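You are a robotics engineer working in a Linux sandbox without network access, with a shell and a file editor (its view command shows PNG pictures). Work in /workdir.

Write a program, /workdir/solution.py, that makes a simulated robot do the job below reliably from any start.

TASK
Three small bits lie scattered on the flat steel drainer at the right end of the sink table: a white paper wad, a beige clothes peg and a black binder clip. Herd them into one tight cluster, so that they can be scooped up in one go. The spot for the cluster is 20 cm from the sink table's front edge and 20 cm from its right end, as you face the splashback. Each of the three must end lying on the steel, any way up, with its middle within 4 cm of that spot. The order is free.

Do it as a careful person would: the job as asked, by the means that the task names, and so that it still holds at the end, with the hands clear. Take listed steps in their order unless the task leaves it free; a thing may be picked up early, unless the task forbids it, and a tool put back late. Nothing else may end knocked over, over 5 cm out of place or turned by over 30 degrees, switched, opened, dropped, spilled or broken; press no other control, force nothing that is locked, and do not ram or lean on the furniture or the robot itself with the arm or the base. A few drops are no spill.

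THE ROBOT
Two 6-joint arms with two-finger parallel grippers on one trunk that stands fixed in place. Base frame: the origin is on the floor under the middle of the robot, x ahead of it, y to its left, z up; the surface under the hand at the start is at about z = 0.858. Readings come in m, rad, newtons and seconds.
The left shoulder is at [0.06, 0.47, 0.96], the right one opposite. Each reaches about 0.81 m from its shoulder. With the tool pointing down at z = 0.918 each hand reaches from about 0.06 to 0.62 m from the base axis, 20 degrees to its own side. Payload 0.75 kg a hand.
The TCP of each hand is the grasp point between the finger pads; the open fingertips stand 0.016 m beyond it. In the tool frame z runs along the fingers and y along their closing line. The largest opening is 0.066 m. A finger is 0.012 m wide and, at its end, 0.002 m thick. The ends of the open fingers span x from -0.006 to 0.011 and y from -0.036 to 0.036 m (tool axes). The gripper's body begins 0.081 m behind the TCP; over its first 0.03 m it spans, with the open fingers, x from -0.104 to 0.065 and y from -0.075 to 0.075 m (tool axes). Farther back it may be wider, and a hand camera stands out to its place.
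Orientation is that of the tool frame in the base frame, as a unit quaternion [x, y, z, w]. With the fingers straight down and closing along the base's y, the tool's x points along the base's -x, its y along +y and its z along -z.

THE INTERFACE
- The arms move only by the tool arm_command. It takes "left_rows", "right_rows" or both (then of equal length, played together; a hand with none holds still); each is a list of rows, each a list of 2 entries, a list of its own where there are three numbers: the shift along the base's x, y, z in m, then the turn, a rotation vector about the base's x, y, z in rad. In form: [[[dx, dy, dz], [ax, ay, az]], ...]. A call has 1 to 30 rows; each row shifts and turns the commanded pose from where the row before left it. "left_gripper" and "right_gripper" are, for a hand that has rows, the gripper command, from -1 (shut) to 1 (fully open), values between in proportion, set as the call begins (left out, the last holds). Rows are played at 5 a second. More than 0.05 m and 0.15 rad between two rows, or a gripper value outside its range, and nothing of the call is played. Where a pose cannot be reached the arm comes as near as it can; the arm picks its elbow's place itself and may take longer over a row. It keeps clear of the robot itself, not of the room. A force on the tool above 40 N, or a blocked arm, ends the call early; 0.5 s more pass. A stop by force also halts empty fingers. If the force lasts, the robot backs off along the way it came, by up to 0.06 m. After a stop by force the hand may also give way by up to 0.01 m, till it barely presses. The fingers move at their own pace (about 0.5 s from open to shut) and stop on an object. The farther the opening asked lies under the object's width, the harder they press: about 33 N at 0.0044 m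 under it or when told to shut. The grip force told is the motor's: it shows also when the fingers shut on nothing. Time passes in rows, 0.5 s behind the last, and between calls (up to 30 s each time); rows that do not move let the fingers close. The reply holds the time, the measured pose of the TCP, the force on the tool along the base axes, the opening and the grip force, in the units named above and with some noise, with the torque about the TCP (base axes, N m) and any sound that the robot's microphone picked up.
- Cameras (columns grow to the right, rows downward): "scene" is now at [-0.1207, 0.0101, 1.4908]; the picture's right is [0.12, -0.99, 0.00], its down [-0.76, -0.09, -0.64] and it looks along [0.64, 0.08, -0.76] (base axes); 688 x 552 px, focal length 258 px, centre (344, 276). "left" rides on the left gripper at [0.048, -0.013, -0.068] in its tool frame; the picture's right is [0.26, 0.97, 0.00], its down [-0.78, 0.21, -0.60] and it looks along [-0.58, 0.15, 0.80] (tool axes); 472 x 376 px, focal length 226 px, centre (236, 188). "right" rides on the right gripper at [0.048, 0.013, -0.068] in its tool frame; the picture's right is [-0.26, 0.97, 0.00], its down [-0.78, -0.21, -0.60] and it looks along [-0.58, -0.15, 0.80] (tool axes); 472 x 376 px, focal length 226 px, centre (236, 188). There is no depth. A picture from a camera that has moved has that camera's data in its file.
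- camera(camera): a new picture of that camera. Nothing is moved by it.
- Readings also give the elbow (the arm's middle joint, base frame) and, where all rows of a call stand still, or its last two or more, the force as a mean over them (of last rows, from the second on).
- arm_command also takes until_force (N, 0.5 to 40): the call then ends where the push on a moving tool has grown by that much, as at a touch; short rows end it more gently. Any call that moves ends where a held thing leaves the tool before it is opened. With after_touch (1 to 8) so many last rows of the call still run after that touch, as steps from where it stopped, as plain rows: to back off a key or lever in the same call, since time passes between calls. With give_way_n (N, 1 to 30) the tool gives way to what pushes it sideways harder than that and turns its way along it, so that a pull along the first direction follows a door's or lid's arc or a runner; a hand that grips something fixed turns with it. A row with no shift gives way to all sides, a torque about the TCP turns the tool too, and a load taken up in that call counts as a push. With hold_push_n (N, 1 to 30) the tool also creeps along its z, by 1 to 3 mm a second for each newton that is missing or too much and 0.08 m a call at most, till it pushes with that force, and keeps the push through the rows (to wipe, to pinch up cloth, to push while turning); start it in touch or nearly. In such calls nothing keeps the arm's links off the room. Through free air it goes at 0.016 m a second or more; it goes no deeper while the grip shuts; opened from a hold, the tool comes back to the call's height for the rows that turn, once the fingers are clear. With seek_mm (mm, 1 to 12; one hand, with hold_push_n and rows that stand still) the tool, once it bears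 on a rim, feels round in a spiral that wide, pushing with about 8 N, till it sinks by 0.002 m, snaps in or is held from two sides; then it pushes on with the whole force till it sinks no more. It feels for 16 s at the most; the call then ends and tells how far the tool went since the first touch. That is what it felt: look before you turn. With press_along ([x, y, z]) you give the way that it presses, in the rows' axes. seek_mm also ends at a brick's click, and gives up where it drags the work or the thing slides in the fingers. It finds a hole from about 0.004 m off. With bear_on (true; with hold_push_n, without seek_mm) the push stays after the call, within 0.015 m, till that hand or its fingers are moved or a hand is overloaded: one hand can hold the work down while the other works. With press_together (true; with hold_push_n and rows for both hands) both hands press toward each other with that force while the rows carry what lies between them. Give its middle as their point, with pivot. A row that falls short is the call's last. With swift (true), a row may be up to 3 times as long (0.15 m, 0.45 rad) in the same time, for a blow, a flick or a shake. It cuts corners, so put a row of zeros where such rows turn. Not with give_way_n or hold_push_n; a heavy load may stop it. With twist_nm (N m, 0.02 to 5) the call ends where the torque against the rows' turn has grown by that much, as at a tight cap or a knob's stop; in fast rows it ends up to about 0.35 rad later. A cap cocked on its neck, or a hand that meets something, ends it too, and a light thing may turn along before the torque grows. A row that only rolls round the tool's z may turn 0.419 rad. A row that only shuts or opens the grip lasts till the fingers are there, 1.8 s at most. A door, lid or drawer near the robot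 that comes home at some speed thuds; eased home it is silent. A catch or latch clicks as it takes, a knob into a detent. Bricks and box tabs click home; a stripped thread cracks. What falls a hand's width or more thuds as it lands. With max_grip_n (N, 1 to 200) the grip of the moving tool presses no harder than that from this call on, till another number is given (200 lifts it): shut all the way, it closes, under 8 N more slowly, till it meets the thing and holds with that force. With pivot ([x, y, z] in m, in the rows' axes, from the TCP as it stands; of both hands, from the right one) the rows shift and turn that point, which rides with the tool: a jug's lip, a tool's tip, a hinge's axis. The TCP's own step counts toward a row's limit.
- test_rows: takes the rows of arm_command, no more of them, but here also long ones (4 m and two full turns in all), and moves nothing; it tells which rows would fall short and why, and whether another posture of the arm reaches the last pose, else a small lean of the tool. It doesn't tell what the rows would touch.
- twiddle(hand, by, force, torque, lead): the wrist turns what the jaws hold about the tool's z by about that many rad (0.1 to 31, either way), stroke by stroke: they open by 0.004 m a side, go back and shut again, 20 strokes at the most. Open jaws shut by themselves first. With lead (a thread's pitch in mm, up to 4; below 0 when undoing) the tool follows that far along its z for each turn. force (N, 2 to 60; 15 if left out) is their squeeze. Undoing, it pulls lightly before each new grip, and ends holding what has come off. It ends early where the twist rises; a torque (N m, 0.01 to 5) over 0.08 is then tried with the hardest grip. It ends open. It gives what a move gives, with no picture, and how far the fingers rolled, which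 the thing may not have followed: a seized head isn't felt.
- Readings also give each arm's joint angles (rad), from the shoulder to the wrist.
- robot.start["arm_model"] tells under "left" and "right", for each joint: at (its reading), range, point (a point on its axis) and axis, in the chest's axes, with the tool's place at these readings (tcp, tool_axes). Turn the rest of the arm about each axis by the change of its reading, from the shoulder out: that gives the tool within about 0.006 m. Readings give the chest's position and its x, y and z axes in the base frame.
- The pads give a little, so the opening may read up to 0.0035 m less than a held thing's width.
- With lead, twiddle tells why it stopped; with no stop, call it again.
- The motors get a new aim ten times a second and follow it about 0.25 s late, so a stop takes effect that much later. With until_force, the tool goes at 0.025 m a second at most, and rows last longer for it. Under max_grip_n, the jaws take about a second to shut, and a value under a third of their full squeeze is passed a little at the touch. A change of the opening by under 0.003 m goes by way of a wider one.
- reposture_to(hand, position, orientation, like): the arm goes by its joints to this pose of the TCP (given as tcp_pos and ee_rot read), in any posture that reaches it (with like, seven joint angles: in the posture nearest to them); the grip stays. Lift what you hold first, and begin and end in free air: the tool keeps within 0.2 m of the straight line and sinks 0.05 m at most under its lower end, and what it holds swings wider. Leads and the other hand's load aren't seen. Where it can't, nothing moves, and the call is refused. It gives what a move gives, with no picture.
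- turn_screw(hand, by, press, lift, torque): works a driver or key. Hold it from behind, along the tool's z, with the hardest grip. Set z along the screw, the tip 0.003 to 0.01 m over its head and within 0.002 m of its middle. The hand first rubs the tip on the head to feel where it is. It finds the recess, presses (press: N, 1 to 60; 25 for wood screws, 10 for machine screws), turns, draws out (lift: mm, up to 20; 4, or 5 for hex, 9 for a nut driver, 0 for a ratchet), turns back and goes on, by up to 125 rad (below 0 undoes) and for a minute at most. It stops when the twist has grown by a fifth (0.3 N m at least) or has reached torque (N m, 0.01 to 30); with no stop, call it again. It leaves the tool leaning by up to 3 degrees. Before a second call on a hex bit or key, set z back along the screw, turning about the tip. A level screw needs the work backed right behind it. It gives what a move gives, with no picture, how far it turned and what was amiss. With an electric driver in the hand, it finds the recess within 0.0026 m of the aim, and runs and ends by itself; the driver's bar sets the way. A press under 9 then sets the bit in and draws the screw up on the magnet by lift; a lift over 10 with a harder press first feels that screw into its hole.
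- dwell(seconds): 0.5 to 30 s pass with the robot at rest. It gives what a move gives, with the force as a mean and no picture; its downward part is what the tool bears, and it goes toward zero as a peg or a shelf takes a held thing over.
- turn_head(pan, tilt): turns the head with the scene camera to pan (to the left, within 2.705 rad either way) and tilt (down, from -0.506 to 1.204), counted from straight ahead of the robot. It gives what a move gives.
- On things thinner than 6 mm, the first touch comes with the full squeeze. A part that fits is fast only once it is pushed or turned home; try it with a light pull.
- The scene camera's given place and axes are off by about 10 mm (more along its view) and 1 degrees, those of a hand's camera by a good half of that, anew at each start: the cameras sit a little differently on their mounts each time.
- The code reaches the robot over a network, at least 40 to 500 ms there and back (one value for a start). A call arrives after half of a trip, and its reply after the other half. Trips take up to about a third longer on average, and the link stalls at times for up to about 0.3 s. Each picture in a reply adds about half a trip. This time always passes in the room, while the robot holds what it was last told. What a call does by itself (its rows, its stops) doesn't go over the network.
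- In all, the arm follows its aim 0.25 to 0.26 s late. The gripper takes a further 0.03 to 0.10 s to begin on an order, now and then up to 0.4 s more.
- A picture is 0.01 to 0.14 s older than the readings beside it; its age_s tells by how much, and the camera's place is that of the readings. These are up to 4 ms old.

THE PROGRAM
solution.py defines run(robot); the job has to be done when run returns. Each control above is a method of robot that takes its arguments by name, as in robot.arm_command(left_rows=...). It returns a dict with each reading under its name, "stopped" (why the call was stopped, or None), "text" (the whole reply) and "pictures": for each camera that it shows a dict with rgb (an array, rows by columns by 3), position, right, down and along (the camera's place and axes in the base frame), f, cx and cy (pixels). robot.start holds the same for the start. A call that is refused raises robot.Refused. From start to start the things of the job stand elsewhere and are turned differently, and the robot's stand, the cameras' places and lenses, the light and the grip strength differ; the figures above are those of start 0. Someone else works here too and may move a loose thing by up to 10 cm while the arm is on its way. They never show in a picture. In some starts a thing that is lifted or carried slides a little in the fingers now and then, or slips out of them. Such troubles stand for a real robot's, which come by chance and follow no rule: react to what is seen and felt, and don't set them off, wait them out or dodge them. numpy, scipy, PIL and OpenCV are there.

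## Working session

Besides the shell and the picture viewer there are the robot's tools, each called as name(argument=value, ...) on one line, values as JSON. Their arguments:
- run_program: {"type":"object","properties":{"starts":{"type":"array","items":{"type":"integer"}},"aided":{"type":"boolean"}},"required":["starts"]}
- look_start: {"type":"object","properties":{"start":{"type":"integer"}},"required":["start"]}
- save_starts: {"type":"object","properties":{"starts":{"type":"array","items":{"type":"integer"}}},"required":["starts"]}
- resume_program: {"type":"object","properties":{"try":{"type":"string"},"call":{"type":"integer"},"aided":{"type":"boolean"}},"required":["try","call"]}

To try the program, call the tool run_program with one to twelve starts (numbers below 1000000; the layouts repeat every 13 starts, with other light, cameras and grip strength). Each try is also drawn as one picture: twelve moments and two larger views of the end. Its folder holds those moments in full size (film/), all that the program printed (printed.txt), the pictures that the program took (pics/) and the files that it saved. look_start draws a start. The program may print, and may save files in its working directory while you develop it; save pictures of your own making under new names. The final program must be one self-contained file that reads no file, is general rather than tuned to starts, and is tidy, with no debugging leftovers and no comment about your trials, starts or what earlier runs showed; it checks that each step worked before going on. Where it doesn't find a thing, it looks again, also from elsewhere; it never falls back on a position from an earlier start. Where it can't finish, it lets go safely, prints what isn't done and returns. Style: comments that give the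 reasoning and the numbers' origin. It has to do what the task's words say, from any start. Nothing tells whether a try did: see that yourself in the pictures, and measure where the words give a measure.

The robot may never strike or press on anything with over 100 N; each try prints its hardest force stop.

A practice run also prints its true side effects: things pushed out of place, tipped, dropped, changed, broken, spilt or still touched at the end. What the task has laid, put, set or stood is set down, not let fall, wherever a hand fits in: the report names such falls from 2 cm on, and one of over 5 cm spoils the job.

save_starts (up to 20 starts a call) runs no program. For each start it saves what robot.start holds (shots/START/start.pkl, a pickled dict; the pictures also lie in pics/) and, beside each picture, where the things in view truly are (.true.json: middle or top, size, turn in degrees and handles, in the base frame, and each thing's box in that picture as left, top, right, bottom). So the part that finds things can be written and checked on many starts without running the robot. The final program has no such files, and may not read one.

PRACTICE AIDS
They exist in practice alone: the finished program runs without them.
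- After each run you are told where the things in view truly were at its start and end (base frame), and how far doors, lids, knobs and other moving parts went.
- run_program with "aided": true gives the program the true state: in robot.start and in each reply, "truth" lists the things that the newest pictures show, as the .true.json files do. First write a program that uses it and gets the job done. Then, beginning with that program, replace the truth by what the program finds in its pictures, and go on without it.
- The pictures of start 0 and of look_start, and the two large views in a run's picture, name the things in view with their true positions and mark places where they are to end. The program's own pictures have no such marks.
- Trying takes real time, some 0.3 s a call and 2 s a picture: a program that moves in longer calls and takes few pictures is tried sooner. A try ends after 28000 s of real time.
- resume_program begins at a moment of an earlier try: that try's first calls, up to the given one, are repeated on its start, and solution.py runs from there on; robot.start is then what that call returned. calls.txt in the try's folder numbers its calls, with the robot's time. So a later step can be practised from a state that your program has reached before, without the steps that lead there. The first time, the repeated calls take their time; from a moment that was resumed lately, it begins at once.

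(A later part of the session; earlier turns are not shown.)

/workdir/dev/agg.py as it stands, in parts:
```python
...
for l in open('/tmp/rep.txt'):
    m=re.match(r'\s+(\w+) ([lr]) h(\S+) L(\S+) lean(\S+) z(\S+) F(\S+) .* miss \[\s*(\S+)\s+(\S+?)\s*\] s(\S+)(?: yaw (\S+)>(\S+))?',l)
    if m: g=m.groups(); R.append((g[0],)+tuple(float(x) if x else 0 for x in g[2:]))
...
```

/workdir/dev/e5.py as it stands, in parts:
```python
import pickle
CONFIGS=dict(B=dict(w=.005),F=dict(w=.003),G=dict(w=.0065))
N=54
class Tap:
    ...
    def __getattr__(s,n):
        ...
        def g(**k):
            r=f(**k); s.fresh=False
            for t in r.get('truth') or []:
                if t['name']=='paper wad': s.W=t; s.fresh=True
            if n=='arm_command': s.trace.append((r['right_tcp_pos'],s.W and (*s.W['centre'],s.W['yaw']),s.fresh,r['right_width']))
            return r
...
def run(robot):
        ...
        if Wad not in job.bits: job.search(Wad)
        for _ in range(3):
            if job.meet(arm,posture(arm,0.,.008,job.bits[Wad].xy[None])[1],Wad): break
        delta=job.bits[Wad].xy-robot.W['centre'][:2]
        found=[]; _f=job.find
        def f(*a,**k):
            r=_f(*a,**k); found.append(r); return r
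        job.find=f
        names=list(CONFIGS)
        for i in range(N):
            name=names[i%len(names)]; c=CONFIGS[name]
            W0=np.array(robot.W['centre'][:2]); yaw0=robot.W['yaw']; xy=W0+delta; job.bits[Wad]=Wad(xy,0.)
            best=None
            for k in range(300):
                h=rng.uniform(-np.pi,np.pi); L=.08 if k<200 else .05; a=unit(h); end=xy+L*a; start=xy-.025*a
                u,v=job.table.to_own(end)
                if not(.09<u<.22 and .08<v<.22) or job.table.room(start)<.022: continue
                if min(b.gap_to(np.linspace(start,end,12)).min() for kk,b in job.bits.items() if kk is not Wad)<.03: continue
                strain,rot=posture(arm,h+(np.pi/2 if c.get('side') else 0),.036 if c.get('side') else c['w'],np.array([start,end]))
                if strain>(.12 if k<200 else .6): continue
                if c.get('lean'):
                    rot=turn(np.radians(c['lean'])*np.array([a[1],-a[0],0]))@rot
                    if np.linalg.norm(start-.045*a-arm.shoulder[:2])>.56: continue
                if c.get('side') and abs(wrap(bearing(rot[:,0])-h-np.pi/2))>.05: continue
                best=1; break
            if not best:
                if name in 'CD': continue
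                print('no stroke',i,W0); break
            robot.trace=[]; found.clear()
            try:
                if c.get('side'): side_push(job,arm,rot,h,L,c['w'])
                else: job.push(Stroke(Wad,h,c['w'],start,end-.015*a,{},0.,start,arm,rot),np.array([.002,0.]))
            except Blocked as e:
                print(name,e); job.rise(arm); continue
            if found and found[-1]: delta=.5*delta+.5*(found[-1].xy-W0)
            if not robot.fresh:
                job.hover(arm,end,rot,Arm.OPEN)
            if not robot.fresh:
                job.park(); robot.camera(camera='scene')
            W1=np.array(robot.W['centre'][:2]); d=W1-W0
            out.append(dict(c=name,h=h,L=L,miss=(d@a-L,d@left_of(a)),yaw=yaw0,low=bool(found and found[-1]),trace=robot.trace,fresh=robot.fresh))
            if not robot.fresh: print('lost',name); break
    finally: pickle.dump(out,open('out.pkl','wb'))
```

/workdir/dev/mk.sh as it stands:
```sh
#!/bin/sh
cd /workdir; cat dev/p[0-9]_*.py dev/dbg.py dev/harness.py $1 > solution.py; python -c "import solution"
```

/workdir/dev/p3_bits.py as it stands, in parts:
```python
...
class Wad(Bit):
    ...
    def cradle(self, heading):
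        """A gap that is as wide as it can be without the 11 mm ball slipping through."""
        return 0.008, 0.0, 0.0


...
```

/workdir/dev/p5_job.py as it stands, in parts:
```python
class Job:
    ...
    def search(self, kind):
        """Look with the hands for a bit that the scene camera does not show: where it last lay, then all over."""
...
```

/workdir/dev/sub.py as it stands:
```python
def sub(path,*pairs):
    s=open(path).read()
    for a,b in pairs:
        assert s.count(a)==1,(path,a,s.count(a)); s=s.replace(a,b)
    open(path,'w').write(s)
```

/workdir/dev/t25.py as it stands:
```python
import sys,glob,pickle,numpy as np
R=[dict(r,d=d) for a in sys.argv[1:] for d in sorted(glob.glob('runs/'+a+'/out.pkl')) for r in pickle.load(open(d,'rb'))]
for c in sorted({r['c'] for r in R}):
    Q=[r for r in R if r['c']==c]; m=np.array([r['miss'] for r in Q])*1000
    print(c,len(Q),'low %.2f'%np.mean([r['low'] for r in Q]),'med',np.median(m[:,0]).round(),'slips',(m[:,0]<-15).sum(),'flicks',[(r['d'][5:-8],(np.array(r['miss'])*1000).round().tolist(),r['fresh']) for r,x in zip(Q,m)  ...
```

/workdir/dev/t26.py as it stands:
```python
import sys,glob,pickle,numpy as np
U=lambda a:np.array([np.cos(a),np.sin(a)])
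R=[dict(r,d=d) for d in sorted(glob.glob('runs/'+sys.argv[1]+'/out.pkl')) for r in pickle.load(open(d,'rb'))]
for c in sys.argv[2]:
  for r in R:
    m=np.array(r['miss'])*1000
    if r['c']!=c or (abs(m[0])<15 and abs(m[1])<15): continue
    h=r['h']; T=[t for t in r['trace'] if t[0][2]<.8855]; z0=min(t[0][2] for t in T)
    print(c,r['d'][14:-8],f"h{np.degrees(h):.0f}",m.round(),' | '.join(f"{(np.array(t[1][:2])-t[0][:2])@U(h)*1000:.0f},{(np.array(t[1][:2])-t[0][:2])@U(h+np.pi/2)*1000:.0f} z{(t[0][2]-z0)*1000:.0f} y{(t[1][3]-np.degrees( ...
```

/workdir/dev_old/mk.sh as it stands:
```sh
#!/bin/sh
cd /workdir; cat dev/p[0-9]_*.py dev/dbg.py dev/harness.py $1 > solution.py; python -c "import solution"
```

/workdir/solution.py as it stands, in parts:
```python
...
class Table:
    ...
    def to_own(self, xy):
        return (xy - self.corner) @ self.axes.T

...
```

```bash
cd /workdir && cat > dev/t27.py <<'E'
import sys,glob,pickle,numpy as np
U=lambda a:np.array([np.cos(a),np.sin(a)])
R=[dict(r,d=d) for a in sys.argv[1:] for d in sorted(glob.glob('runs/'+a+'/out.pkl')) for r in pickle.load(open(d,'rb'))]
for r in R:
    m=np.array(r['miss'])*1000
    if not(m[0]>15 or abs(m[1])>22): continue
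    h=r['h']; T=[t for t in r['trace'] if t[0][2]<.8855]; z0=min(t[0][2] for t in T)
    print(r['c'],r['d'][14:-8],f"h{np.degrees(h):.0f}",m.round(),' | '.join(f"{(np.array(t[1][:2])-t[0][:2])@U(h)*1000:.0f},{(np.array(t[1][:2])-t[0][:2])@U(h+np.pi/2)*1000:.0f} z{(t[0][2]-z0)*1000:.1f} y{(t[1][3]-np.degrees(h)+180)%360-180:.0f} Z{t[1][2]*1000-858:.0f} w{t[3]*1000:.1f}{'' if t[2] else '?'}" for t in T[-6:]))
E
python dev/t27.py '02[12]_*'
```

```text
A 66 h-165 [62.  4.] 25,-5 z1.7 y21 Z4 w8.8 | 25,-3 z1.5 y21 Z4 w8.8 | 15,-5 z2.1 y13 Z4 w8.8 | 15,-7 z1.7 y-4 Z4 w8.8 | 75,1 z2.0 y-58 Z4 w8.9 | 81,-2 z0.6 y-58 Z4 w8.9
A 70 h154 [-26. -29.] 25,-1 z2.9 y-51 Z3 w8.4 | 23,0 z0.2 y-51 Z3 w8.4 | 48,-28 z3.9 y-158 Z3 w8.9 | 16,-27 z0.7 y-158 Z3 w8.9 | -12,-28 z2.1 y-158 Z3 w8.9 | -6,-29 z1.3 y-158 Z3 w8.9
G 71 h133 [-24.  23.] 23,-4 z0.3 y160 Z4 w7.3 | 20,3 z2.0 y160 Z4 w7.3 | 46,23 z1.8 y46 Z5 w5.6 | 17,24 z2.0 y46 Z5 w5.6 | -16,23 z0.2 y46 Z5 w5.6 | -6,24 z1.1 y46 Z5 w5.6
B 72 h6 [ 88. -20.] 25,6 z1.1 y6 Z4 w6.1 | 20,1 z2.7 y6 Z4 w6.1 | 15,2 z0.7 y19 Z4 w6.1 | 128,-18 z2.6 y-125 Z4 w6.1 | 101,-20 z1.7 y-125 Z4 w6.1 | 103,-19 z3.1 y-125 Z4 w6.1
G 75 h169 [41. -3.] 20,3 z0.2 y48 Z4 w7.0 | 20,6 z1.7 y48 Z4 w7.0 | 12,6 z4.1 y49 Z4 w7.0 | 12,4 z0.3 y37 Z4 w7.0 | 54,2 z2.0 y27 Z4 w6.0 | 58,1 z0.0 y27 Z4 w6.0
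G 75 h-39 [146. 255.] 28,2 z0.3 y-138 Z3 w7.2 | 28,1 z0.8 y-138 Z3 w7.2 | 19,1 z3.4 y-134 Z3 w7.2 | 195,255 z2.1 y53 Z3 w6.0 | 164,258 z0.4 y53 Z3 w6.0 | 170,255 z0.9 y53 Z3 w6.0
B 77 h59 [265. 186.] 29,0 z0.1 y-155 Z4 w6.2 | 24,2 z1.8 y-155 Z4 w6.2 | 21,3 z1.3 y-140 Z4 w6.2 | 17,8 z0.5 y-119 Z4 w6.2 | 280,185 z0.7 y-143 Z-288 w6.0 | 285,186 z3.9 y-143 Z-288 w6.0
G 79 h174 [ 51. 181.] 20,-5 z0.3 y-149 Z4 w7.5 | 19,-3 z1.3 y-149 Z4 w7.5 | 121,180 z3.2 y153 Z-855 w6.1 | 91,179 z2.8 y153 Z-855 w6.1 | 63,177 z0.7 y153 Z-855 w6.1 | 66,177 z0.4 y153 Z-855 w6.1
G 81 h135 [173.  -6.] 18,4 z0.8 y-159 Z4 w6.9 | 16,5 z2.8 y-159 Z4 w6.9 | 239,-2 z5.8 y-6 Z3 w6.0 | 219,-3 z0.3 y-6 Z3 w5.7 | 172,-5 z0.0 y-6 Z3 w6.0 | 184,-2 z2.5 y-6 Z3 w6.0
```

```bash
cd /workdir && python dev/t26.py '021_*' D | head -14; python dev/t26.py '022_*' F | head -14
```

```text
D 66 h-166 [-80.   0.] -0,-6 z1 y47 | 2,-4 z3 y47 | -2,-6 z2 y47 | -54,-5 z3 y47 | -85,-6 z2 y47
D 67 h-66 [-77.   3.] -2,5 z4 y2 | -2,6 z2 y1 | -25,7 z3 y0 | -52,8 z2 y0 | -82,7 z4 y0
D 67 h-107 [-71.   3.] -1,7 z4 y84 | -3,9 z0 y84 | -18,11 z5 y91 | -48,9 z0 y91 | -76,8 z4 y91
D 67 h-60 [-16.  13.] -0,9 z4 y33 | -5,7 z3 y75 | -7,12 z3 y94 | -4,17 z2 y114 | -20,22 z1 y126
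D 67 h175 [-80.   0.] -4,-3 z2 y168 | -4,-2 z4 y168 | -30,-5 z2 y168 | -60,-3 z3 y168 | -87,-3 z2 y168
D 67 h-53 [-21.  11.] 1,6 z5 y75 | -2,11 z0 y75 | -6,13 z1 y95 | -7,17 z2 y103 | -26,20 z2 y122
D 67 h-92 [-69.   8.] 1,2 z1 y0 | -3,3 z0 y3 | -18,11 z6 y18 | -46,12 z2 y20 | -75,10 z3 y20
D 67 h152 [-75.  -3.] 1,-5 z3 y-78 | 1,-4 z2 y-78 | -22,-9 z3 y-97 | -51,-10 z2 y-97 | -77,-8 z2 y-97
D 67 h-62 [-74.  -1.] -4,8 z4 y136 | -6,8 z0 y136 | -25,5 z6 y123 | -56,7 z1 y123 | -84,5 z3 y123
D 69 h69 [-58. -10.] -3,0 z0 y-146 | -3,-1 z3 y-146 | -11,-9 z0 y-138 | -38,-11 z1 y-147 | -66,-12 z2 y-147
D 69 h-81 [-68.   4.] 4,10 z4 y36 | -0,12 z1 y36 | -11,13 z3 y88 | -42,15 z2 y88 | -69,16 z1 y88
D 69 h180 [-74.   0.] -8,-2 z1 y-144 | -7,1 z2 y-144 | -4,0 z0 y-138 | -57,-1 z3 y-139 | -85,1 z2 y-139
D 69 h108 [-55.  -9.] -4,-3 z1 y-41 | -4,-3 z2 y-43 | -10,-11 z1 y-97 | -35,-11 z2 y-106 | -63,-12 z1 y-106
D 69 h171 [-69.  -3.] -1,1 z5 y28 | 0,-4 z0 y58 | -19,-6 z5 y63 | -46,-4 z3 y63 | -74,-5 z2 y63
F 71 h15 [-26.  -9.] 25,3 z0 y-148 | 18,0 z2 y-148 | 17,1 z2 y-143 | 10,-6 z1 y-131 | -16,-5 z2 y-152
F 71 h-89 [-47.   7.] 20,-0 z0 y1 | 19,2 z4 y1 | 13,5 z2 y11 | -8,12 z2 y21 | -37,10 z1 y21
F 71 h-154 [-71.   8.] 18,-1 z3 y131 | 17,1 z2 y131 | -7,9 z1 y172 | -35,8 z1 y172 | -66,9 z3 y172
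F 71 h-56 [-35.  13.] 26,5 z1 y147 | 21,4 z3 y147 | 13,6 z2 y131 | 5,17 z0 y146 | -22,17 z1 y146
F 71 h-155 [-45. -13.] 17,-3 z0 y-158 | 13,-2 z4 y-158 | 12,-11 z4 y165 | -11,-13 z0 y153 | -38,-15 z3 y153
F 71 h-117 [-68.   9.] 22,2 z5 y124 | 18,5 z2 y124 | -6,14 z0 y131 | -32,17 z2 y131 | -62,13 z2 y131
F 72 h-9 [-45. -11.] 18,1 z0 y-144 | 14,1 z2 y-144 | 10,-5 z1 y-120 | -10,-10 z2 y-133 | -40,-10 z1 y-133
F 72 h-96 [-43. -12.] 24,-5 z1 y-21 | 21,-7 z4 y-21 | 14,-11 z2 y-44 | -3,-18 z2 y-69 | -33,-18 z2 y-69
F 72 h98 [-65.  10.] 28,4 z0 y156 | 23,4 z2 y156 | 9,14 z2 y158 | -21,12 z2 y160 | -51,16 z1 y160
F 72 h-108 [-32.  12.] 23,-1 z1 y113 | 21,-1 z2 y113 | 14,2 z2 y110 | 8,7 z2 y153 | -21,11 z0 y165
F 72 h-111 [-44. -11.] 22,-2 z2 y-173 | 18,-3 z1 y-173 | 15,-9 z1 y172 | -5,-14 z2 y160 | -34,-13 z2 y160
F 72 h138 [-60.  10.] 29,-2 z0 y103 | 25,1 z3 y103 | 13,11 z3 y121 | -13,11 z1 y133 | -45,10 z2 y133
F 72 h60 [-47. -10.] 25,1 z2 y-133 | 20,2 z0 y-133 | 14,-2 z3 y-122 | -6,-9 z1 y-142 | -35,-10 z2 y-142
F 74 h-119 [-64.   6.] 23,8 z0 y-3 | 19,9 z2 y-3 | 7,12 z4 y-13 | -23,15 z1 y-10 | -53,13 z2 y-10
```

```bash
cd /workdir && python - <<'E'
import sys; sys.path.insert(0,'dev')
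from sub import sub
sub('dev/e5.py',("CONFIGS=dict(B=dict(w=.005),F=dict(w=.003),G=dict(w=.0065))\nN=54","CONFIGS=dict(L=dict(w=.0065,dz=-.0025),H=dict(w=0.),N=dict(w=.0065,dz=-.0025,lean=12),F=dict(w=.003))\nN=52"),
("                u,v=job.table.to_own(end)\n","                if k<150 and abs(np.cos(np.radians(yaw0)-h))<.6: continue\n                u,v=job.table.to_own(end)\n"),
("        names=list(CONFIGS)\n","        names=list(CONFIGS); _t=job.touch\n        def t(*a):\n            z=_t(*a); robot.floor=z; return z+c.get('dz',0)\n        job.touch=t\n"),
("if name in 'CD': continue","if name in 'CDN': continue"),
("fresh=robot.fresh))","fresh=robot.fresh,floor=robot.floor))"),
("s.fresh,r['right_width']))","s.fresh,r['right_width'],r['right_ft_force']))"))
E
cat dev/p[0-9]_*.py dev/e5.py > solution.py; python -c "import solution"
```

```text
(no output)
```

run_program(starts=[82,83,84,85,87,88,90,91], aided=true)

```text
start 82: the program ran to its end; ended at 1621 s after 741 calls; force stops 1, the hardest at 40 N; side effects: none; picture: runs/023_start82/film.png
truly, at the start (base frame, m): paper wad middle [0.257, -0.042, 0.862], turned -108.0 degrees; drainer top [0.54, -0.02, 0.858], turned -90.0 degrees; clothes peg middle [0.423, 0.138, 0.863], turned -81.0 degrees; binder clip middle [0.327, 0.11, 0.866], turned 105.0 degrees; roller brush middle [0.435, 0.429, 0.712], turned to 0.0 degrees (shut 0.0, open 360.0)
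truly, at the end (base frame, m): paper wad middle [0.375, -0.009, 0.861], turned -12.0 degrees; clothes peg middle [0.423, 0.138, 0.863], turned -81.0 degrees; binder clip middle [0.327, 0.11, 0.866], turned 105.0 degrees; roller brush middle [0.435, 0.429, 0.712], turned to 0.0 degrees (shut 0.0, open 360.0)
truly, parts that move: roller brush turns from 0 (shut) to 360 (open) degrees: 0 at the start, 0 to 0 on the way, 0 at the end
N the right arm was stopped: stopped in row 9 (right hand): the force on the tool passed its limit at 40 N (the readings are from after the stop); the commanded pose is now the measured one

start 83: the program ran to its end; ended at 411 s after 192 calls; force stops 0; side effects: none; picture: runs/023_start83/film.png
truly, at the start (base frame, m): drainer top [0.54, -0.02, 0.858], turned -90.0 degrees; clothes peg middle [0.493, 0.088, 0.863], turned 152.0 degrees; binder clip middle [0.243, 0.089, 0.866], turned 125.0 degrees; roller brush middle [0.435, 0.429, 0.712], turned to 0.0 degrees (shut 0.0, open 360.0)
truly, at the end (base frame, m): paper wad middle [0.301, -0.195, 0.862], turned 145.0 degrees; drainer top [0.54, -0.02, 0.858], turned -90.0 degrees; clothes peg middle [0.493, 0.088, 0.863], turned 152.0 degrees; binder clip middle [0.243, 0.089, 0.866], turned 125.0 degrees; roller brush middle [0.435, 0.429, 0.712], turned to 0.0 degrees (shut 0.0, open 360.0)
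truly, parts that move: roller brush turns from 0 (shut) to 360 (open) degrees: 0 at the start, 0 to 0 on the way, 0 at the end
no stroke 13 [ 0.301 -0.195]

start 84: the program ran to its end; ended at 1687 s after 754 calls; force stops 0; side effects: none; picture: runs/023_start84/film.png
truly, at the start (base frame, m): paper wad middle [0.257, -0.042, 0.862], turned -108.0 degrees; drainer top [0.54, -0.02, 0.858], turned -90.0 degrees; clothes peg middle [0.468, 0.157, 0.863], turned 110.0 degrees; binder clip middle [0.317, 0.049, 0.866], turned 120.0 degrees
truly, at the end (base frame, m): paper wad middle [0.384, -0.065, 0.862], turned 52.0 degrees; drainer top [0.54, -0.02, 0.858], turned -90.0 degrees; clothes peg middle [0.468, 0.157, 0.863], turned 110.0 degrees; binder clip middle [0.317, 0.049, 0.866], turned 120.0 degrees; roller brush middle [0.435, 0.429, 0.712], turned to 0.0 degrees (shut 0.0, open 360.0)
truly, parts that move: roller brush turns from 0 (shut) to 360 (open) degrees: 0 at the start, 0 to 0 on the way, 0 at the end

start 85: the program ran to its end; ended at 1800 s after 796 calls; force stops 0; side effects: none; picture: runs/023_start85/film.png
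truly, at the start (base frame, m): drainer top [0.54, -0.07, 0.858], turned -90.0 degrees; clothes peg middle [0.299, 0.113, 0.863], turned 134.0 degrees; binder clip middle [0.227, 0.134, 0.866], turned -36.0 degrees; roller brush middle [0.435, 0.379, 0.712], turned to 0.0 degrees (shut 0.0, open 360.0)
truly, at the end (base frame, m): paper wad middle [0.342, -0.124, 0.862], turned 178.0 degrees; clothes peg middle [0.299, 0.113, 0.863], turned 134.0 degrees; binder clip middle [0.227, 0.134, 0.866], turned -36.0 degrees; roller brush middle [0.435, 0.379, 0.712], turned to 0.0 degrees (shut 0.0, open 360.0)
truly, parts that move: roller brush turns from 0 (shut) to 360 (open) degrees: 0 at the start, 0 to 0 on the way, 0 at the end

start 87: the program ran to its end; ended at 154 s after 71 calls; force stops 0; side effects: none; picture: runs/023_start87/film.png
truly, at the start (base frame, m): paper wad middle [0.307, 0.008, 0.862], turned -108.0 degrees; drainer top [0.59, 0.03, 0.858], turned -90.0 degrees; clothes peg middle [0.523, 0.105, 0.863], turned 52.0 degrees; binder clip middle [0.39, 0.1, 0.866], turned -104.0 degrees
truly, at the end (base frame, m): paper wad middle [0.387, 0.057, 0.862], turned 53.0 degrees; clothes peg middle [0.523, 0.105, 0.863], turned 52.0 degrees; binder clip middle [0.39, 0.1, 0.866], turned -104.0 degrees; suction switch middle [0.378, 0.166, 0.493], turned to 0.0 degrees (shut 0.0, open 22.0)
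truly, parts that move: roller brush turns from 0 (shut) to 360 (open) degrees: 0 at the start, 0 to 0 on the way, 0 at the end; suction switch turns from 0 (shut) to 22 (open) degrees: 0 at the start, 0 to 0 on the way, 0 at the end
no stroke 5 [0.387 0.057]

start 88: the program ran to its end; ended at 1591 s after 769 calls; force stops 0; side effects: none; picture: runs/023_start88/film.png
truly, at the start (base frame, m): drainer top [0.54, -0.02, 0.858], turned -90.0 degrees; clothes peg middle [0.456, 0.159, 0.863], turned 136.0 degrees; binder clip middle [0.332, 0.15, 0.866], turned 24.0 degrees; roller brush middle [0.435, 0.429, 0.712], turned to 0.0 degrees (shut 0.0, open 360.0)
truly, at the end (base frame, m): clothes peg middle [0.456, 0.159, 0.863], turned 136.0 degrees; binder clip middle [0.332, 0.15, 0.866], turned 24.0 degrees; roller brush middle [0.435, 0.429, 0.712], turned to 0.0 degrees (shut 0.0, open 360.0)
truly, parts that move: roller brush turns from 0 (shut) to 360 (open) degrees: 0 at the start, 0 to 0 on the way, 0 at the end

start 90: the program ran to its end; ended at 1660 s after 779 calls; force stops 0; side effects: none; picture: runs/023_start90/film.png
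truly, at the start (base frame, m): paper wad middle [0.307, -0.042, 0.862], turned -108.0 degrees; drainer top [0.59, -0.02, 0.858], turned -90.0 degrees; clothes peg middle [0.478, 0.155, 0.863], turned -175.0 degrees; binder clip middle [0.382, 0.172, 0.866], turned 74.0 degrees
truly, at the end (base frame, m): paper wad middle [0.447, -0.006, 0.862], turned 54.0 degrees; drainer top [0.59, -0.02, 0.858], turned -90.0 degrees; clothes peg middle [0.478, 0.155, 0.863], turned -175.0 degrees; binder clip middle [0.382, 0.172, 0.866], turned 74.0 degrees; roller brush middle [0.485, 0.429, 0.712], turned to 0.0 degrees (shut 0.0, open 360.0); suction switch middle [0.378, 0.116, 0.493], turned to 0.0 degrees (shut 0.0, open 22.0)
truly, parts that move: roller brush turns from 0 (shut) to 360 (open) degrees: 0 at the start, 0 to 0 on the way, 0 at the end; suction switch turns from 0 (shut) to 22 (open) degrees: 0 at the start, 0 to 0 on the way, 0 at the end
H the fingers landed on something

start 91: the program ran to its end; ended at 1582 s after 752 calls; force stops 0; side effects: none; picture: runs/023_start91/film.png
truly, at the start (base frame, m): drainer top [0.54, -0.02, 0.858], turned -90.0 degrees; clothes peg middle [0.426, 0.067, 0.863], turned 160.0 degrees; binder clip middle [0.231, 0.218, 0.866], turned 31.0 degrees; roller brush middle [0.435, 0.429, 0.712], turned to 0.0 degrees (shut 0.0, open 360.0)
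truly, at the end (base frame, m): drainer top [0.54, -0.02, 0.858], turned -90.0 degrees; clothes peg middle [0.426, 0.067, 0.863], turned 160.0 degrees; binder clip middle [0.231, 0.218, 0.866], turned 31.0 degrees; roller brush middle [0.435, 0.429, 0.712], turned to 0.0 degrees (shut 0.0, open 360.0)
truly, parts that move: roller brush turns from 0 (shut) to 360 (open) degrees: 0 at the start, 0 to 0 on the way, 0 at the end
```

```bash
cd /workdir; python dev/t25.py '023_*'; python dev/t27.py '023_*'
```

```text
F 82 low 0.95 med -27.0 slips 47 flicks []
H 81 low 0.99 med -56.0 slips 77 flicks []
L 84 low 0.94 med 6.0 slips 23 flicks [('023_start82', [36.0, 0.0], True), ('023_start83', [56.0, 50.0], True), ('023_start84', [15.0, -3.0], True), ('023_start85', [16.0, 1.0], True), ('023_start87', [21.0, 4.0], True), ('023_start88', [19.0, -11.0], True), ('023_start91', [17.0, -6.0], True), ('023_start91', [20.0, 10.0], True), ('023_start91', [23.0, -7.0], True), ('023_start91', [20.0, 7.0], True)]
N 75 low 1.00 med 1.0 slips 20 flicks [('023_start82', [21.0, 4.0], True), ('023_start82', [17.0, 17.0], True), ('023_start85', [17.0, 6.0], True), ('023_start88', [19.0, -5.0], True), ('023_start90', [18.0, -1.0], True), ('023_start91', [18.0, 0.0], True)]
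L 82 h102 [36.  0.] 22,-2 z0.2 y-161 Z4 w6.1 | 21,1 z0.3 y-161 Z4 w5.1 | 15,0 z0.3 y168 Z4 w6.1 | 20,3 z0.5 y129 Z4 w6.0 | 46,3 z0.6 y119 Z4 w5.8 | 34,-4 z0.6 y119 Z4 w6.5
N 82 h105 [21.  4.] 26,3 z0.1 y-160 Z4 w6.0 | 25,3 z0.3 y-160 Z4 w5.8 | 18,5 z0.2 y-168 Z4 w6.1 | 17,2 z0.3 y179 Z4 w6.5 | 17,-1 z0.7 y147 Z4 w6.5 | 18,-2 z0.9 y139 Z4 w5.8
N 82 h103 [17. 17.] 27,-5 z0.2 y-130 Z4 w6.0 | 27,-4 z0.2 y-130 Z4 w5.4 | 17,4 z0.3 y-103 Z3 w6.5 | 16,2 z0.6 y-99 Z3 w6.0 | 15,8 z0.7 y-89 Z3 w6.5 | 16,5 z0.9 y-90 Z3 w6.1
L 83 h-158 [56. 50.] 23,2 z0.0 y-144 Z4 w7.1 | 21,0 z0.3 y-144 Z4 w7.3 | 12,3 z0.2 y-131 Z4 w7.3 | 98,50 z0.2 y-57 Z4 w6.9 | 67,53 z0.3 y-57 Z4 w6.9 | 68,54 z0.0 y-57 Z4 w6.3
L 84 h111 [15. -3.] 27,-2 z0.4 y169 Z4 w5.9 | 26,-1 z0.3 y169 Z4 w6.2 | 19,0 z0.4 y166 Z4 w5.9 | 18,-2 z0.2 y132 Z4 w5.9 | 30,-1 z0.1 y111 Z4 w5.9 | 24,-4 z0.0 y111 Z4 w5.5
N 85 h117 [17.  6.] 29,-1 z0.6 y-148 Z4 w5.6 | 28,-1 z0.5 y-148 Z4 w6.2 | 20,-0 z0.4 y-144 Z4 w6.0 | 27,-0 z0.4 y-157 Z4 w6.0 | 22,3 z0.1 y-162 Z4 w6.2 | 25,-2 z0.0 y-170 Z4 w6.0
L 85 h30 [16.  1.] 23,6 z0.5 y-159 Z4 w6.0 | 20,4 z0.6 y-159 Z4 w6.0 | 14,5 z0.6 y-132 Z4 w6.0 | 14,5 z0.5 y-110 Z4 w6.0 | 17,7 z0.5 y-137 Z4 w6.0 | 18,8 z0.0 y-133 Z4 w5.6
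L 87 h146 [21.  4.] 20,-2 z0.0 y-71 Z4 w6.5 | 19,-4 z0.2 y-71 Z4 w5.8 | 18,-3 z0.2 y-71 Z4 w5.8 | 8,-5 z0.3 y-76 Z4 w5.9 | 8,-1 z0.3 y-95 Z4 w6.0 | 25,2 z0.3 y-93 Z4 w5.8
N 88 h-10 [19. -5.] 35,-4 z0.3 y-138 Z3 w5.9 | 34,-7 z0.2 y-138 Z3 w5.6 | 25,-8 z0.4 y-106 Z3 w5.9 | 31,-7 z0.7 y-97 Z3 w5.9 | 27,-10 z0.8 y-106 Z3 w5.9 | 26,-7 z0.8 y-102 Z3 w6.0
L 88 h-28 [ 19. -11.] 32,-4 z0.0 y-25 Z3 w7.5 | 32,-4 z0.0 y-25 Z3 w7.5 | 22,-3 z0.2 y-32 Z3 w7.2 | 44,-10 z0.5 y178 Z3 w6.4 | 42,-16 z0.2 y151 Z4 w6.6 | 40,-16 z0.4 y151 Z4 w6.8
N 90 h-18 [18. -1.] 23,4 z0.2 y15 Z5 w6.2 | 23,4 z0.0 y15 Z5 w5.8 | 13,6 z0.1 y34 Z5 w6.0 | 15,5 z0.2 y89 Z4 w6.0 | 14,7 z0.3 y141 Z4 w6.0 | 14,9 z0.5 y139 Z4 w6.0
L 91 h14 [17. -6.] 24,1 z0.2 y137 Z4 w5.5 | 24,0 z0.2 y137 Z4 w5.3 | 18,-1 z0.2 y131 Z4 w5.5 | 18,-3 z0.1 y114 Z4 w5.7 | 20,-5 z0.3 y101 Z4 w5.5 | 20,-3 z0.5 y103 Z4 w6.4
N 91 h113 [18.  0.] 28,-1 z0.0 y24 Z4 w5.3 | 28,-1 z0.0 y24 Z4 w5.7 | 19,-1 z0.0 y31 Z4 w6.2 | 20,-2 z0.3 y15 Z4 w5.9 | 20,-3 z0.3 y4 Z4 w6.2 | 21,-5 z0.3 y2 Z4 w5.7
L 91 h94 [20. 10.] 22,-3 z0.4 y-135 Z4 w7.0 | 22,-3 z0.3 y-135 Z4 w7.5 | 14,-1 z0.4 y-124 Z4 w7.0 | 16,-1 z0.4 y-105 Z4 w7.0 | 17,1 z0.4 y-100 Z4 w7.0 | 16,-3 z0.3 y-89 Z4 w6.6
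L 91 h3 [23. -7.] 25,0 z0.2 y140 Z4 w5.9 | 25,-0 z0.3 y140 Z4 w4.8 | 18,-1 z0.2 y131 Z4 w5.7 | 29,-0 z0.2 y116 Z4 w5.5 | 17,-4 z0.2 y109 Z4 w5.5 | 20,-1 z0.3 y102 Z4 w6.6
L 91 h114 [20.  7.] 24,1 z0.1 y43 Z4 w5.7 | 24,1 z0.1 y43 Z4 w6.2 | 17,-1 z0.3 y54 Z4 w5.9 | 16,-0 z0.1 y62 Z4 w6.2 | 16,1 z0.2 y83 Z4 w5.9 | 16,-0 z0.5 y90 Z4 w5.7
```

```bash
cd /workdir && python dev/rep.py '00[6-9]_*' '01[023]_*' | grep -E '^  (Peg|Clip)' > pics/pc.txt; wc -l pics/pc.txt; python - <<'E'
import re,sys
for l in open('/workdir/pics/pc.txt'):
    m=re.search(r'miss \[\s*(\S+)\s+(\S+?)\s*\]',l)
    if not m or float(m[1])>12 or abs(float(m[2]))>22: print(l.rstrip())
sys.path.insert(0,'dev')
from sub import sub
sub('dev/p3_bits.py',('''        """A gap that is as wide as it can be without the 11 mm ball slipping through."""
        return 0.008, 0.0, 0.0
''','''        """A gap of 3 mm, too narrow for its corners. Wedged in a wider one, so light a thing can shoot off like a pip.

        It slips off sideways more easily for that, which costs only another stroke."""
        return 0.003, 0.0, 0.0
'''))
E
awk 'length>120{print FILENAME": "FNR}' dev/p[0-9]_*.py; sh dev/mk.sh
```

```text
357 pics/pc.txt
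  Peg l h235 L82 lean0 z-1.1 F12 low [0. 0.] 0.40 dz[2,0,-2,2,-1,0,0,-1,0,1] dy[-1,0,-1,0,1,0,-1,-1,0,1] miss [ -9. -25.] s0.61 yaw 43>51 true [ 3. -2.]1
  Peg l h245 L82 lean0 z-1.3 F14 low [1. 0.] 0.36 dz[-1,2,0,0,0,0,1] dy[-2,2,-2,1,-2,1,2] miss [-13. -26.] s0.63 yaw 41>41 true [ 3. -6.]1
  Clip l h300 L82 lean0 z-1.0 F20 low none dz[0,0,0,0,0,-1,0,-1] dy[0,0,0,0,-1,1,0,0] miss [ 7. 23.] s0.76 yaw -163>-110 true [-3.  6.]3
  Peg l h215 L45 lean20 z4.4 F14 low [-7. -1.] 0.43 dz[-1,2,3,3,2,2] dy[1,0,1,-3,3,-1] miss [17. -8.] s0.58 yaw 53>59 true [-0.  7.]2
  Peg l h180 L71 lean20 z5.7 F15 low [1. 3.] 0.41 dz[-1,3,3,3,2,1,-2] dy[0,1,0,0,1,-1,0] miss [13. -1.] s0.59 yaw 56>78 true [-1. -4.]5
  Clip l h310 L26 lean16 z-0.0 F16 low none dz[-1,-1,1,2,1] dy[0,-1,2,0,0] miss [16. -1.] s0.85 yaw 153>157 true [-0.  3.]1
  Clip l h240 L14 lean17 z4.4 F16 low [-3.  5.] 0.47 dz[0,0,1,1,1] dy[-2,1,0,1,-2] miss [13.  2.] s0.73 yaw -150>-144 true [1. 7.]5 P
  Peg l h225 L81 lean0 z-1.2 F13 low [1. 3.] 0.49 dz[-1,0,0,1,-1,0,1] dy[0,-1,1,0,-1,2,-1] miss [ -5. -23.] s0.55 yaw 53>61 true [ 1. -1.]1
  Peg l h315 L77 lean22 z0.7 F16 low [0. 5.] 0.48 dz[-1,-1,0,-1,0,0,5] dy[0,0,0,0,0,0,0] miss [ -7. -23.] s0.63 yaw 53>53 true [-1.  4.]2
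  Peg r h204 L12 lean12 z1.5 F15 low [ 0. -1.] 0.57 dz[-1,3,2,1,-1] dy[1,-1,1,-2,-2] miss [14. -0.] s0.70 yaw -90>-66 true [ 2. -3.]-2 C
  Peg l h180 L71 lean20 z5.5 F14 low [1. 3.] 0.38 dz[-1,3,4,3,3,0,-2] dy[-1,2,-1,0,0,0,0] miss [16.  1.] s0.50 yaw 56>76 true [-2. -7.]5
```

run_program(starts=[20020,92,93,94,95,96,97,98,99,100,101,102], aided=true)

```text
start 20020: the program ran to its end; ended at 451 s after 212 calls; force stops 0; side effects: none; picture: runs/024_start20020/film.png
truly, at the start (base frame, m): paper wad middle [0.257, -0.042, 0.862], turned -108.0 degrees; drainer top [0.54, -0.02, 0.858], turned -90.0 degrees; clothes peg middle [0.426, 0.067, 0.863], turned 160.0 degrees; binder clip middle [0.231, 0.218, 0.866], turned 31.0 degrees
truly, at the end (base frame, m): drainer top [0.54, -0.02, 0.858], turned -90.0 degrees; clothes peg middle [0.409, -0.042, 0.863], turned -180.0 degrees; binder clip middle [0.406, -0.009, 0.866], turned 0.0 degrees; roller brush middle [0.435, 0.429, 0.712], turned to 0.0 degrees (shut 0.0, open 360.0)
truly, parts that move: roller brush turns from 0 (shut) to 360 (open) degrees: 0 at the start, 0 to 0 on the way, 0 at the end
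Done: the clothes peg lies 1.5 cm from the spot.
Done: the binder clip lies 1.9 cm from the spot.
Done: the paper wad lies 1.9 cm from the spot.

start 92: the program ran to its end; ended at 259 s after 150 calls; force stops 0; side effects: none; picture: runs/024_start92/film.png
truly, at the start (base frame, m): drainer top [0.54, -0.02, 0.858], turned -90.0 degrees; clothes peg middle [0.539, 0.104, 0.863], turned 156.0 degrees; binder clip middle [0.318, 0.081, 0.866], turned 46.0 degrees; roller brush middle [0.435, 0.429, 0.712], turned to 0.0 degrees (shut 0.0, open 360.0)
truly, at the end (base frame, m): paper wad middle [0.399, -0.013, 0.862], turned -27.0 degrees; drainer top [0.54, -0.02, 0.858], turned -90.0 degrees; clothes peg middle [0.41, -0.005, 0.863], turned 131.0 degrees; binder clip middle [0.386, -0.03, 0.866], turned 75.0 degrees; roller brush middle [0.435, 0.429, 0.712], turned to 0.0 degrees (shut 0.0, open 360.0)
truly, parts that move: roller brush turns from 0 (shut) to 360 (open) degrees: 0 at the start, 0 to 0 on the way, 0 at the end
Done: the clothes peg lies 2.3 cm from the spot.
Done: the binder clip lies 1.2 cm from the spot.
Done: the paper wad lies 1.9 cm from the spot.

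start 93: the program ran to its end; ended at 626 s after 275 calls; force stops 0; side effects: none; picture: runs/024_start93/film.png
truly, at the start (base frame, m): paper wad middle [0.307, -0.042, 0.862], turned -108.0 degrees; drainer top [0.59, -0.02, 0.858], turned -90.0 degrees; clothes peg middle [0.516, 0.095, 0.863], turned 137.0 degrees; binder clip middle [0.271, 0.13, 0.866], turned 27.0 degrees; roller brush middle [0.485, 0.429, 0.712], turned to 0.0 degrees (shut 0.0, open 360.0)
truly, at the end (base frame, m): paper wad middle [0.435, -0.028, 0.862], turned 158.0 degrees; drainer top [0.59, -0.02, 0.858], turned -90.0 degrees; clothes peg middle [0.451, -0.042, 0.863], turned -179.0 degrees; binder clip middle [0.458, -0.007, 0.866], turned 4.0 degrees; roller brush middle [0.485, 0.429, 0.712], turned to 0.0 degrees (shut 0.0, open 360.0)
truly, parts that move: roller brush turns from 0 (shut) to 360 (open) degrees: 0 at the start, 0 to 0 on the way, 0 at the end
Done: the clothes peg lies 1.4 cm from the spot.
Done: the binder clip lies 1.8 cm from the spot.
Done: the paper wad lies 2.0 cm from the spot.

start 94: the program ran to its end; ended at 451 s after 228 calls; force stops 0; side effects: none; picture: runs/024_start94/film.png
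truly, at the start (base frame, m): drainer top [0.54, -0.02, 0.858], turned -90.0 degrees; clothes peg middle [0.448, 0.125, 0.863], turned 96.0 degrees; binder clip middle [0.271, 0.134, 0.866], turned 100.0 degrees; roller brush middle [0.435, 0.429, 0.712], turned to 0.0 degrees (shut 0.0, open 360.0)
truly, at the end (base frame, m): paper wad middle [0.377, -0.027, 0.862], turned -73.0 degrees; drainer top [0.54, -0.02, 0.858], turned -90.0 degrees; clothes peg middle [0.399, -0.052, 0.863], turned 178.0 degrees; binder clip middle [0.409, -0.02, 0.866], turned 106.0 degrees; roller brush middle [0.435, 0.429, 0.712], turned to 0.0 degrees (shut 0.0, open 360.0)
truly, parts that move: roller brush turns from 0 (shut) to 360 (open) degrees: 0 at the start, 0 to 0 on the way, 0 at the end
Done: the clothes peg lies 2.5 cm from the spot.
Done: the binder clip lies 0.8 cm from the spot.
Done: the paper wad lies 2.6 cm from the spot.

start 95: the program ran to its end; ended at 465 s after 223 calls; force stops 0; side effects: none; picture: runs/024_start95/film.png
truly, at the start (base frame, m): paper wad middle [0.257, -0.042, 0.862], turned -108.0 degrees; drainer top [0.54, -0.02, 0.858], turned -90.0 degrees; clothes peg middle [0.423, 0.138, 0.863], turned -81.0 degrees; binder clip middle [0.327, 0.11, 0.866], turned 105.0 degrees
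truly, at the end (base frame, m): paper wad middle [0.382, -0.023, 0.862], turned -64.0 degrees; drainer top [0.54, -0.02, 0.858], turned -90.0 degrees; clothes peg middle [0.385, -0.045, 0.863], turned 52.0 degrees; binder clip middle [0.409, -0.049, 0.866], turned 122.0 degrees; roller brush middle [0.435, 0.429, 0.712], turned to 0.0 degrees (shut 0.0, open 360.0)
truly, parts that move: roller brush turns from 0 (shut) to 360 (open) degrees: 0 at the start, 0 to 0 on the way, 0 at the end
Done: the clothes peg lies 2.3 cm from the spot.
Done: the binder clip lies 2.3 cm from the spot.
Done: the paper wad lies 2.4 cm from the spot.

start 96: the program ran to its end; ended at 514 s after 246 calls; force stops 0; side effects: none; picture: runs/024_start96/film.png
truly, at the start (base frame, m): paper wad middle [0.257, -0.042, 0.862], turned -108.0 degrees; drainer top [0.54, -0.02, 0.858], turned -90.0 degrees; clothes peg middle [0.493, 0.088, 0.863], turned 152.0 degrees; binder clip middle [0.243, 0.089, 0.866], turned 125.0 degrees; roller brush middle [0.435, 0.429, 0.712], turned to 0.0 degrees (shut 0.0, open 360.0)
truly, at the end (base frame, m): paper wad middle [0.403, -0.054, 0.862], turned -71.0 degrees; drainer top [0.54, -0.02, 0.858], turned -90.0 degrees; clothes peg middle [0.418, -0.036, 0.864], turned -178.0 degrees; binder clip middle [0.392, -0.014, 0.866], turned 132.0 degrees; roller brush middle [0.435, 0.429, 0.712], turned to 0.0 degrees (shut 0.0, open 360.0)
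truly, parts that move: roller brush turns from 0 (shut) to 360 (open) degrees: 0 at the start, 0 to 0 on the way, 0 at the end
Done: the clothes peg lies 2.2 cm from the spot.
Done: the binder clip lies 1.7 cm from the spot.
Done: the paper wad lies 2.5 cm from the spot.

start 97: the program ran to its end; ended at 314 s after 158 calls; force stops 0; side effects: none; picture: runs/024_start97/film.png
truly, at the start (base frame, m): drainer top [0.54, -0.02, 0.858], turned -90.0 degrees; clothes peg middle [0.468, 0.157, 0.863], turned 110.0 degrees; binder clip middle [0.317, 0.049, 0.866], turned 120.0 degrees
truly, at the end (base frame, m): drainer top [0.54, -0.02, 0.858], turned -90.0 degrees; clothes peg middle [0.399, -0.01, 0.863], turned -173.0 degrees; binder clip middle [0.406, -0.032, 0.866], turned 75.0 degrees; roller brush middle [0.435, 0.429, 0.712], turned to 0.0 degrees (shut 0.0, open 360.0)
truly, parts that move: roller brush turns from 0 (shut) to 360 (open) degrees: 0 at the start, 0 to 0 on the way, 0 at the end
Done: the clothes peg lies 1.6 cm from the spot.
Done: the binder clip lies 0.6 cm from the spot.
Done: the paper wad lies 1.6 cm from the spot.

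start 98: the program ran to its end; ended at 964 s after 470 calls; force stops 0; side effects: none; picture: runs/024_start98/film.png
truly, at the start (base frame, m): paper wad middle [0.257, -0.092, 0.862], turned -108.0 degrees; drainer top [0.54, -0.07, 0.858], turned -90.0 degrees; clothes peg middle [0.299, 0.113, 0.863], turned 134.0 degrees; binder clip middle [0.227, 0.134, 0.866], turned -36.0 degrees
truly, at the end (base frame, m): drainer top [0.54, -0.07, 0.858], turned -90.0 degrees; clothes peg middle [0.406, -0.09, 0.863], turned 163.0 degrees; binder clip middle [0.4, -0.054, 0.866], turned -16.0 degrees; roller brush middle [0.435, 0.379, 0.712], turned to 0.0 degrees (shut 0.0, open 360.0)
truly, parts that move: roller brush turns from 0 (shut) to 360 (open) degrees: 0 at the start, 0 to 0 on the way, 0 at the end
Done: the clothes peg lies 1.6 cm from the spot.
Done: the binder clip lies 2.1 cm from the spot.
Done: the paper wad lies 2.3 cm from the spot.

start 99: the program ran to its end; ended at 358 s after 174 calls; force stops 0; side effects: none; picture: runs/024_start99/film.png
truly, at the start (base frame, m): drainer top [0.54, -0.02, 0.858], turned -90.0 degrees; clothes peg middle [0.311, 0.017, 0.863], turned -162.0 degrees; binder clip middle [0.228, 0.154, 0.866], turned 94.0 degrees
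truly, at the end (base frame, m): paper wad middle [0.392, -0.047, 0.862], turned -103.0 degrees; drainer top [0.54, -0.02, 0.858], turned -90.0 degrees; clothes peg middle [0.407, -0.044, 0.863], turned -116.0 degrees; binder clip middle [0.38, -0.015, 0.866], turned 110.0 degrees; roller brush middle [0.435, 0.429, 0.712], turned to 0.0 degrees (shut 0.0, open 360.0)
truly, parts that move: roller brush turns from 0 (shut) to 360 (open) degrees: 0 at the start, 0 to 0 on the way, 0 at the end
Done: the clothes peg lies 1.9 cm from the spot.
Done: the binder clip lies 2.4 cm from the spot.
Done: the paper wad lies 2.0 cm from the spot.

start 100: the program ran to its end; ended at 399 s after 211 calls; force stops 0; side effects: none; picture: runs/024_start100/film.png
truly, at the start (base frame, m): paper wad middle [0.307, 0.008, 0.862], turned -108.0 degrees; drainer top [0.59, 0.03, 0.858], turned -90.0 degrees; clothes peg middle [0.523, 0.105, 0.863], turned 52.0 degrees; binder clip middle [0.39, 0.1, 0.866], turned -104.0 degrees; roller brush middle [0.485, 0.479, 0.712], turned to 0.0 degrees (shut 0.0, open 360.0)
truly, at the end (base frame, m): paper wad middle [0.431, 0.027, 0.862], turned -102.0 degrees; drainer top [0.59, 0.03, 0.858], turned -90.0 degrees; clothes peg middle [0.469, 0.036, 0.863], turned -17.0 degrees; binder clip middle [0.46, 0.013, 0.866], turned -112.0 degrees; roller brush middle [0.485, 0.479, 0.712], turned to 0.0 degrees (shut 0.0, open 360.0)
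truly, parts that move: roller brush turns from 0 (shut) to 360 (open) degrees: 0 at the start, 0 to 0 on the way, 0 at the end
Done: the clothes peg lies 1.9 cm from the spot.
Done: the binder clip lies 1.3 cm from the spot.
Done: the paper wad lies 2.5 cm from the spot.

start 101: the program ran to its end; ended at 319 s after 176 calls; force stops 0; side effects: none; picture: runs/024_start101/film.png
truly, at the start (base frame, m): paper wad middle [0.257, -0.042, 0.862], turned -108.0 degrees; drainer top [0.54, -0.02, 0.858], turned -90.0 degrees; clothes peg middle [0.456, 0.159, 0.863], turned 136.0 degrees; binder clip middle [0.332, 0.15, 0.866], turned 24.0 degrees; roller brush middle [0.435, 0.429, 0.712], turned to 0.0 degrees (shut 0.0, open 360.0)
truly, at the end (base frame, m): drainer top [0.54, -0.02, 0.858], turned -90.0 degrees; clothes peg middle [0.397, -0.002, 0.863], turned 163.0 degrees; binder clip middle [0.4, -0.037, 0.866], turned 17.0 degrees; roller brush middle [0.435, 0.429, 0.712], turned to 0.0 degrees (shut 0.0, open 360.0)
truly, parts that move: roller brush turns from 0 (shut) to 360 (open) degrees: 0 at the start, 0 to 0 on the way, 0 at the end
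Done: the clothes peg lies 2.3 cm from the spot.
Done: the binder clip lies 1.1 cm from the spot.
Done: the paper wad lies 1.8 cm from the spot.

start 102: the program ran to its end; ended at 238 s after 120 calls; force stops 0; side effects: none; picture: runs/024_start102/film.png
truly, at the start (base frame, m): paper wad middle [0.257, -0.092, 0.862], turned -108.0 degrees; drainer top [0.54, -0.07, 0.858], turned -90.0 degrees; clothes peg middle [0.445, 0.077, 0.863], turned 153.0 degrees; binder clip middle [0.299, 0.0, 0.866], turned -61.0 degrees
truly, at the end (base frame, m): drainer top [0.54, -0.07, 0.858], turned -90.0 degrees; clothes peg middle [0.404, -0.052, 0.863], turned -171.0 degrees; binder clip middle [0.403, -0.084, 0.866], turned -24.0 degrees; roller brush middle [0.435, 0.379, 0.712], turned to 0.0 degrees (shut 0.0, open 360.0)
truly, parts that move: roller brush turns from 0 (shut) to 360 (open) degrees: 0 at the start, 0 to 0 on the way, 0 at the end
Done: the clothes peg lies 2.4 cm from the spot.
Done: the binder clip lies 0.7 cm from the spot.
Done: the paper wad lies 1.5 cm from the spot.
```

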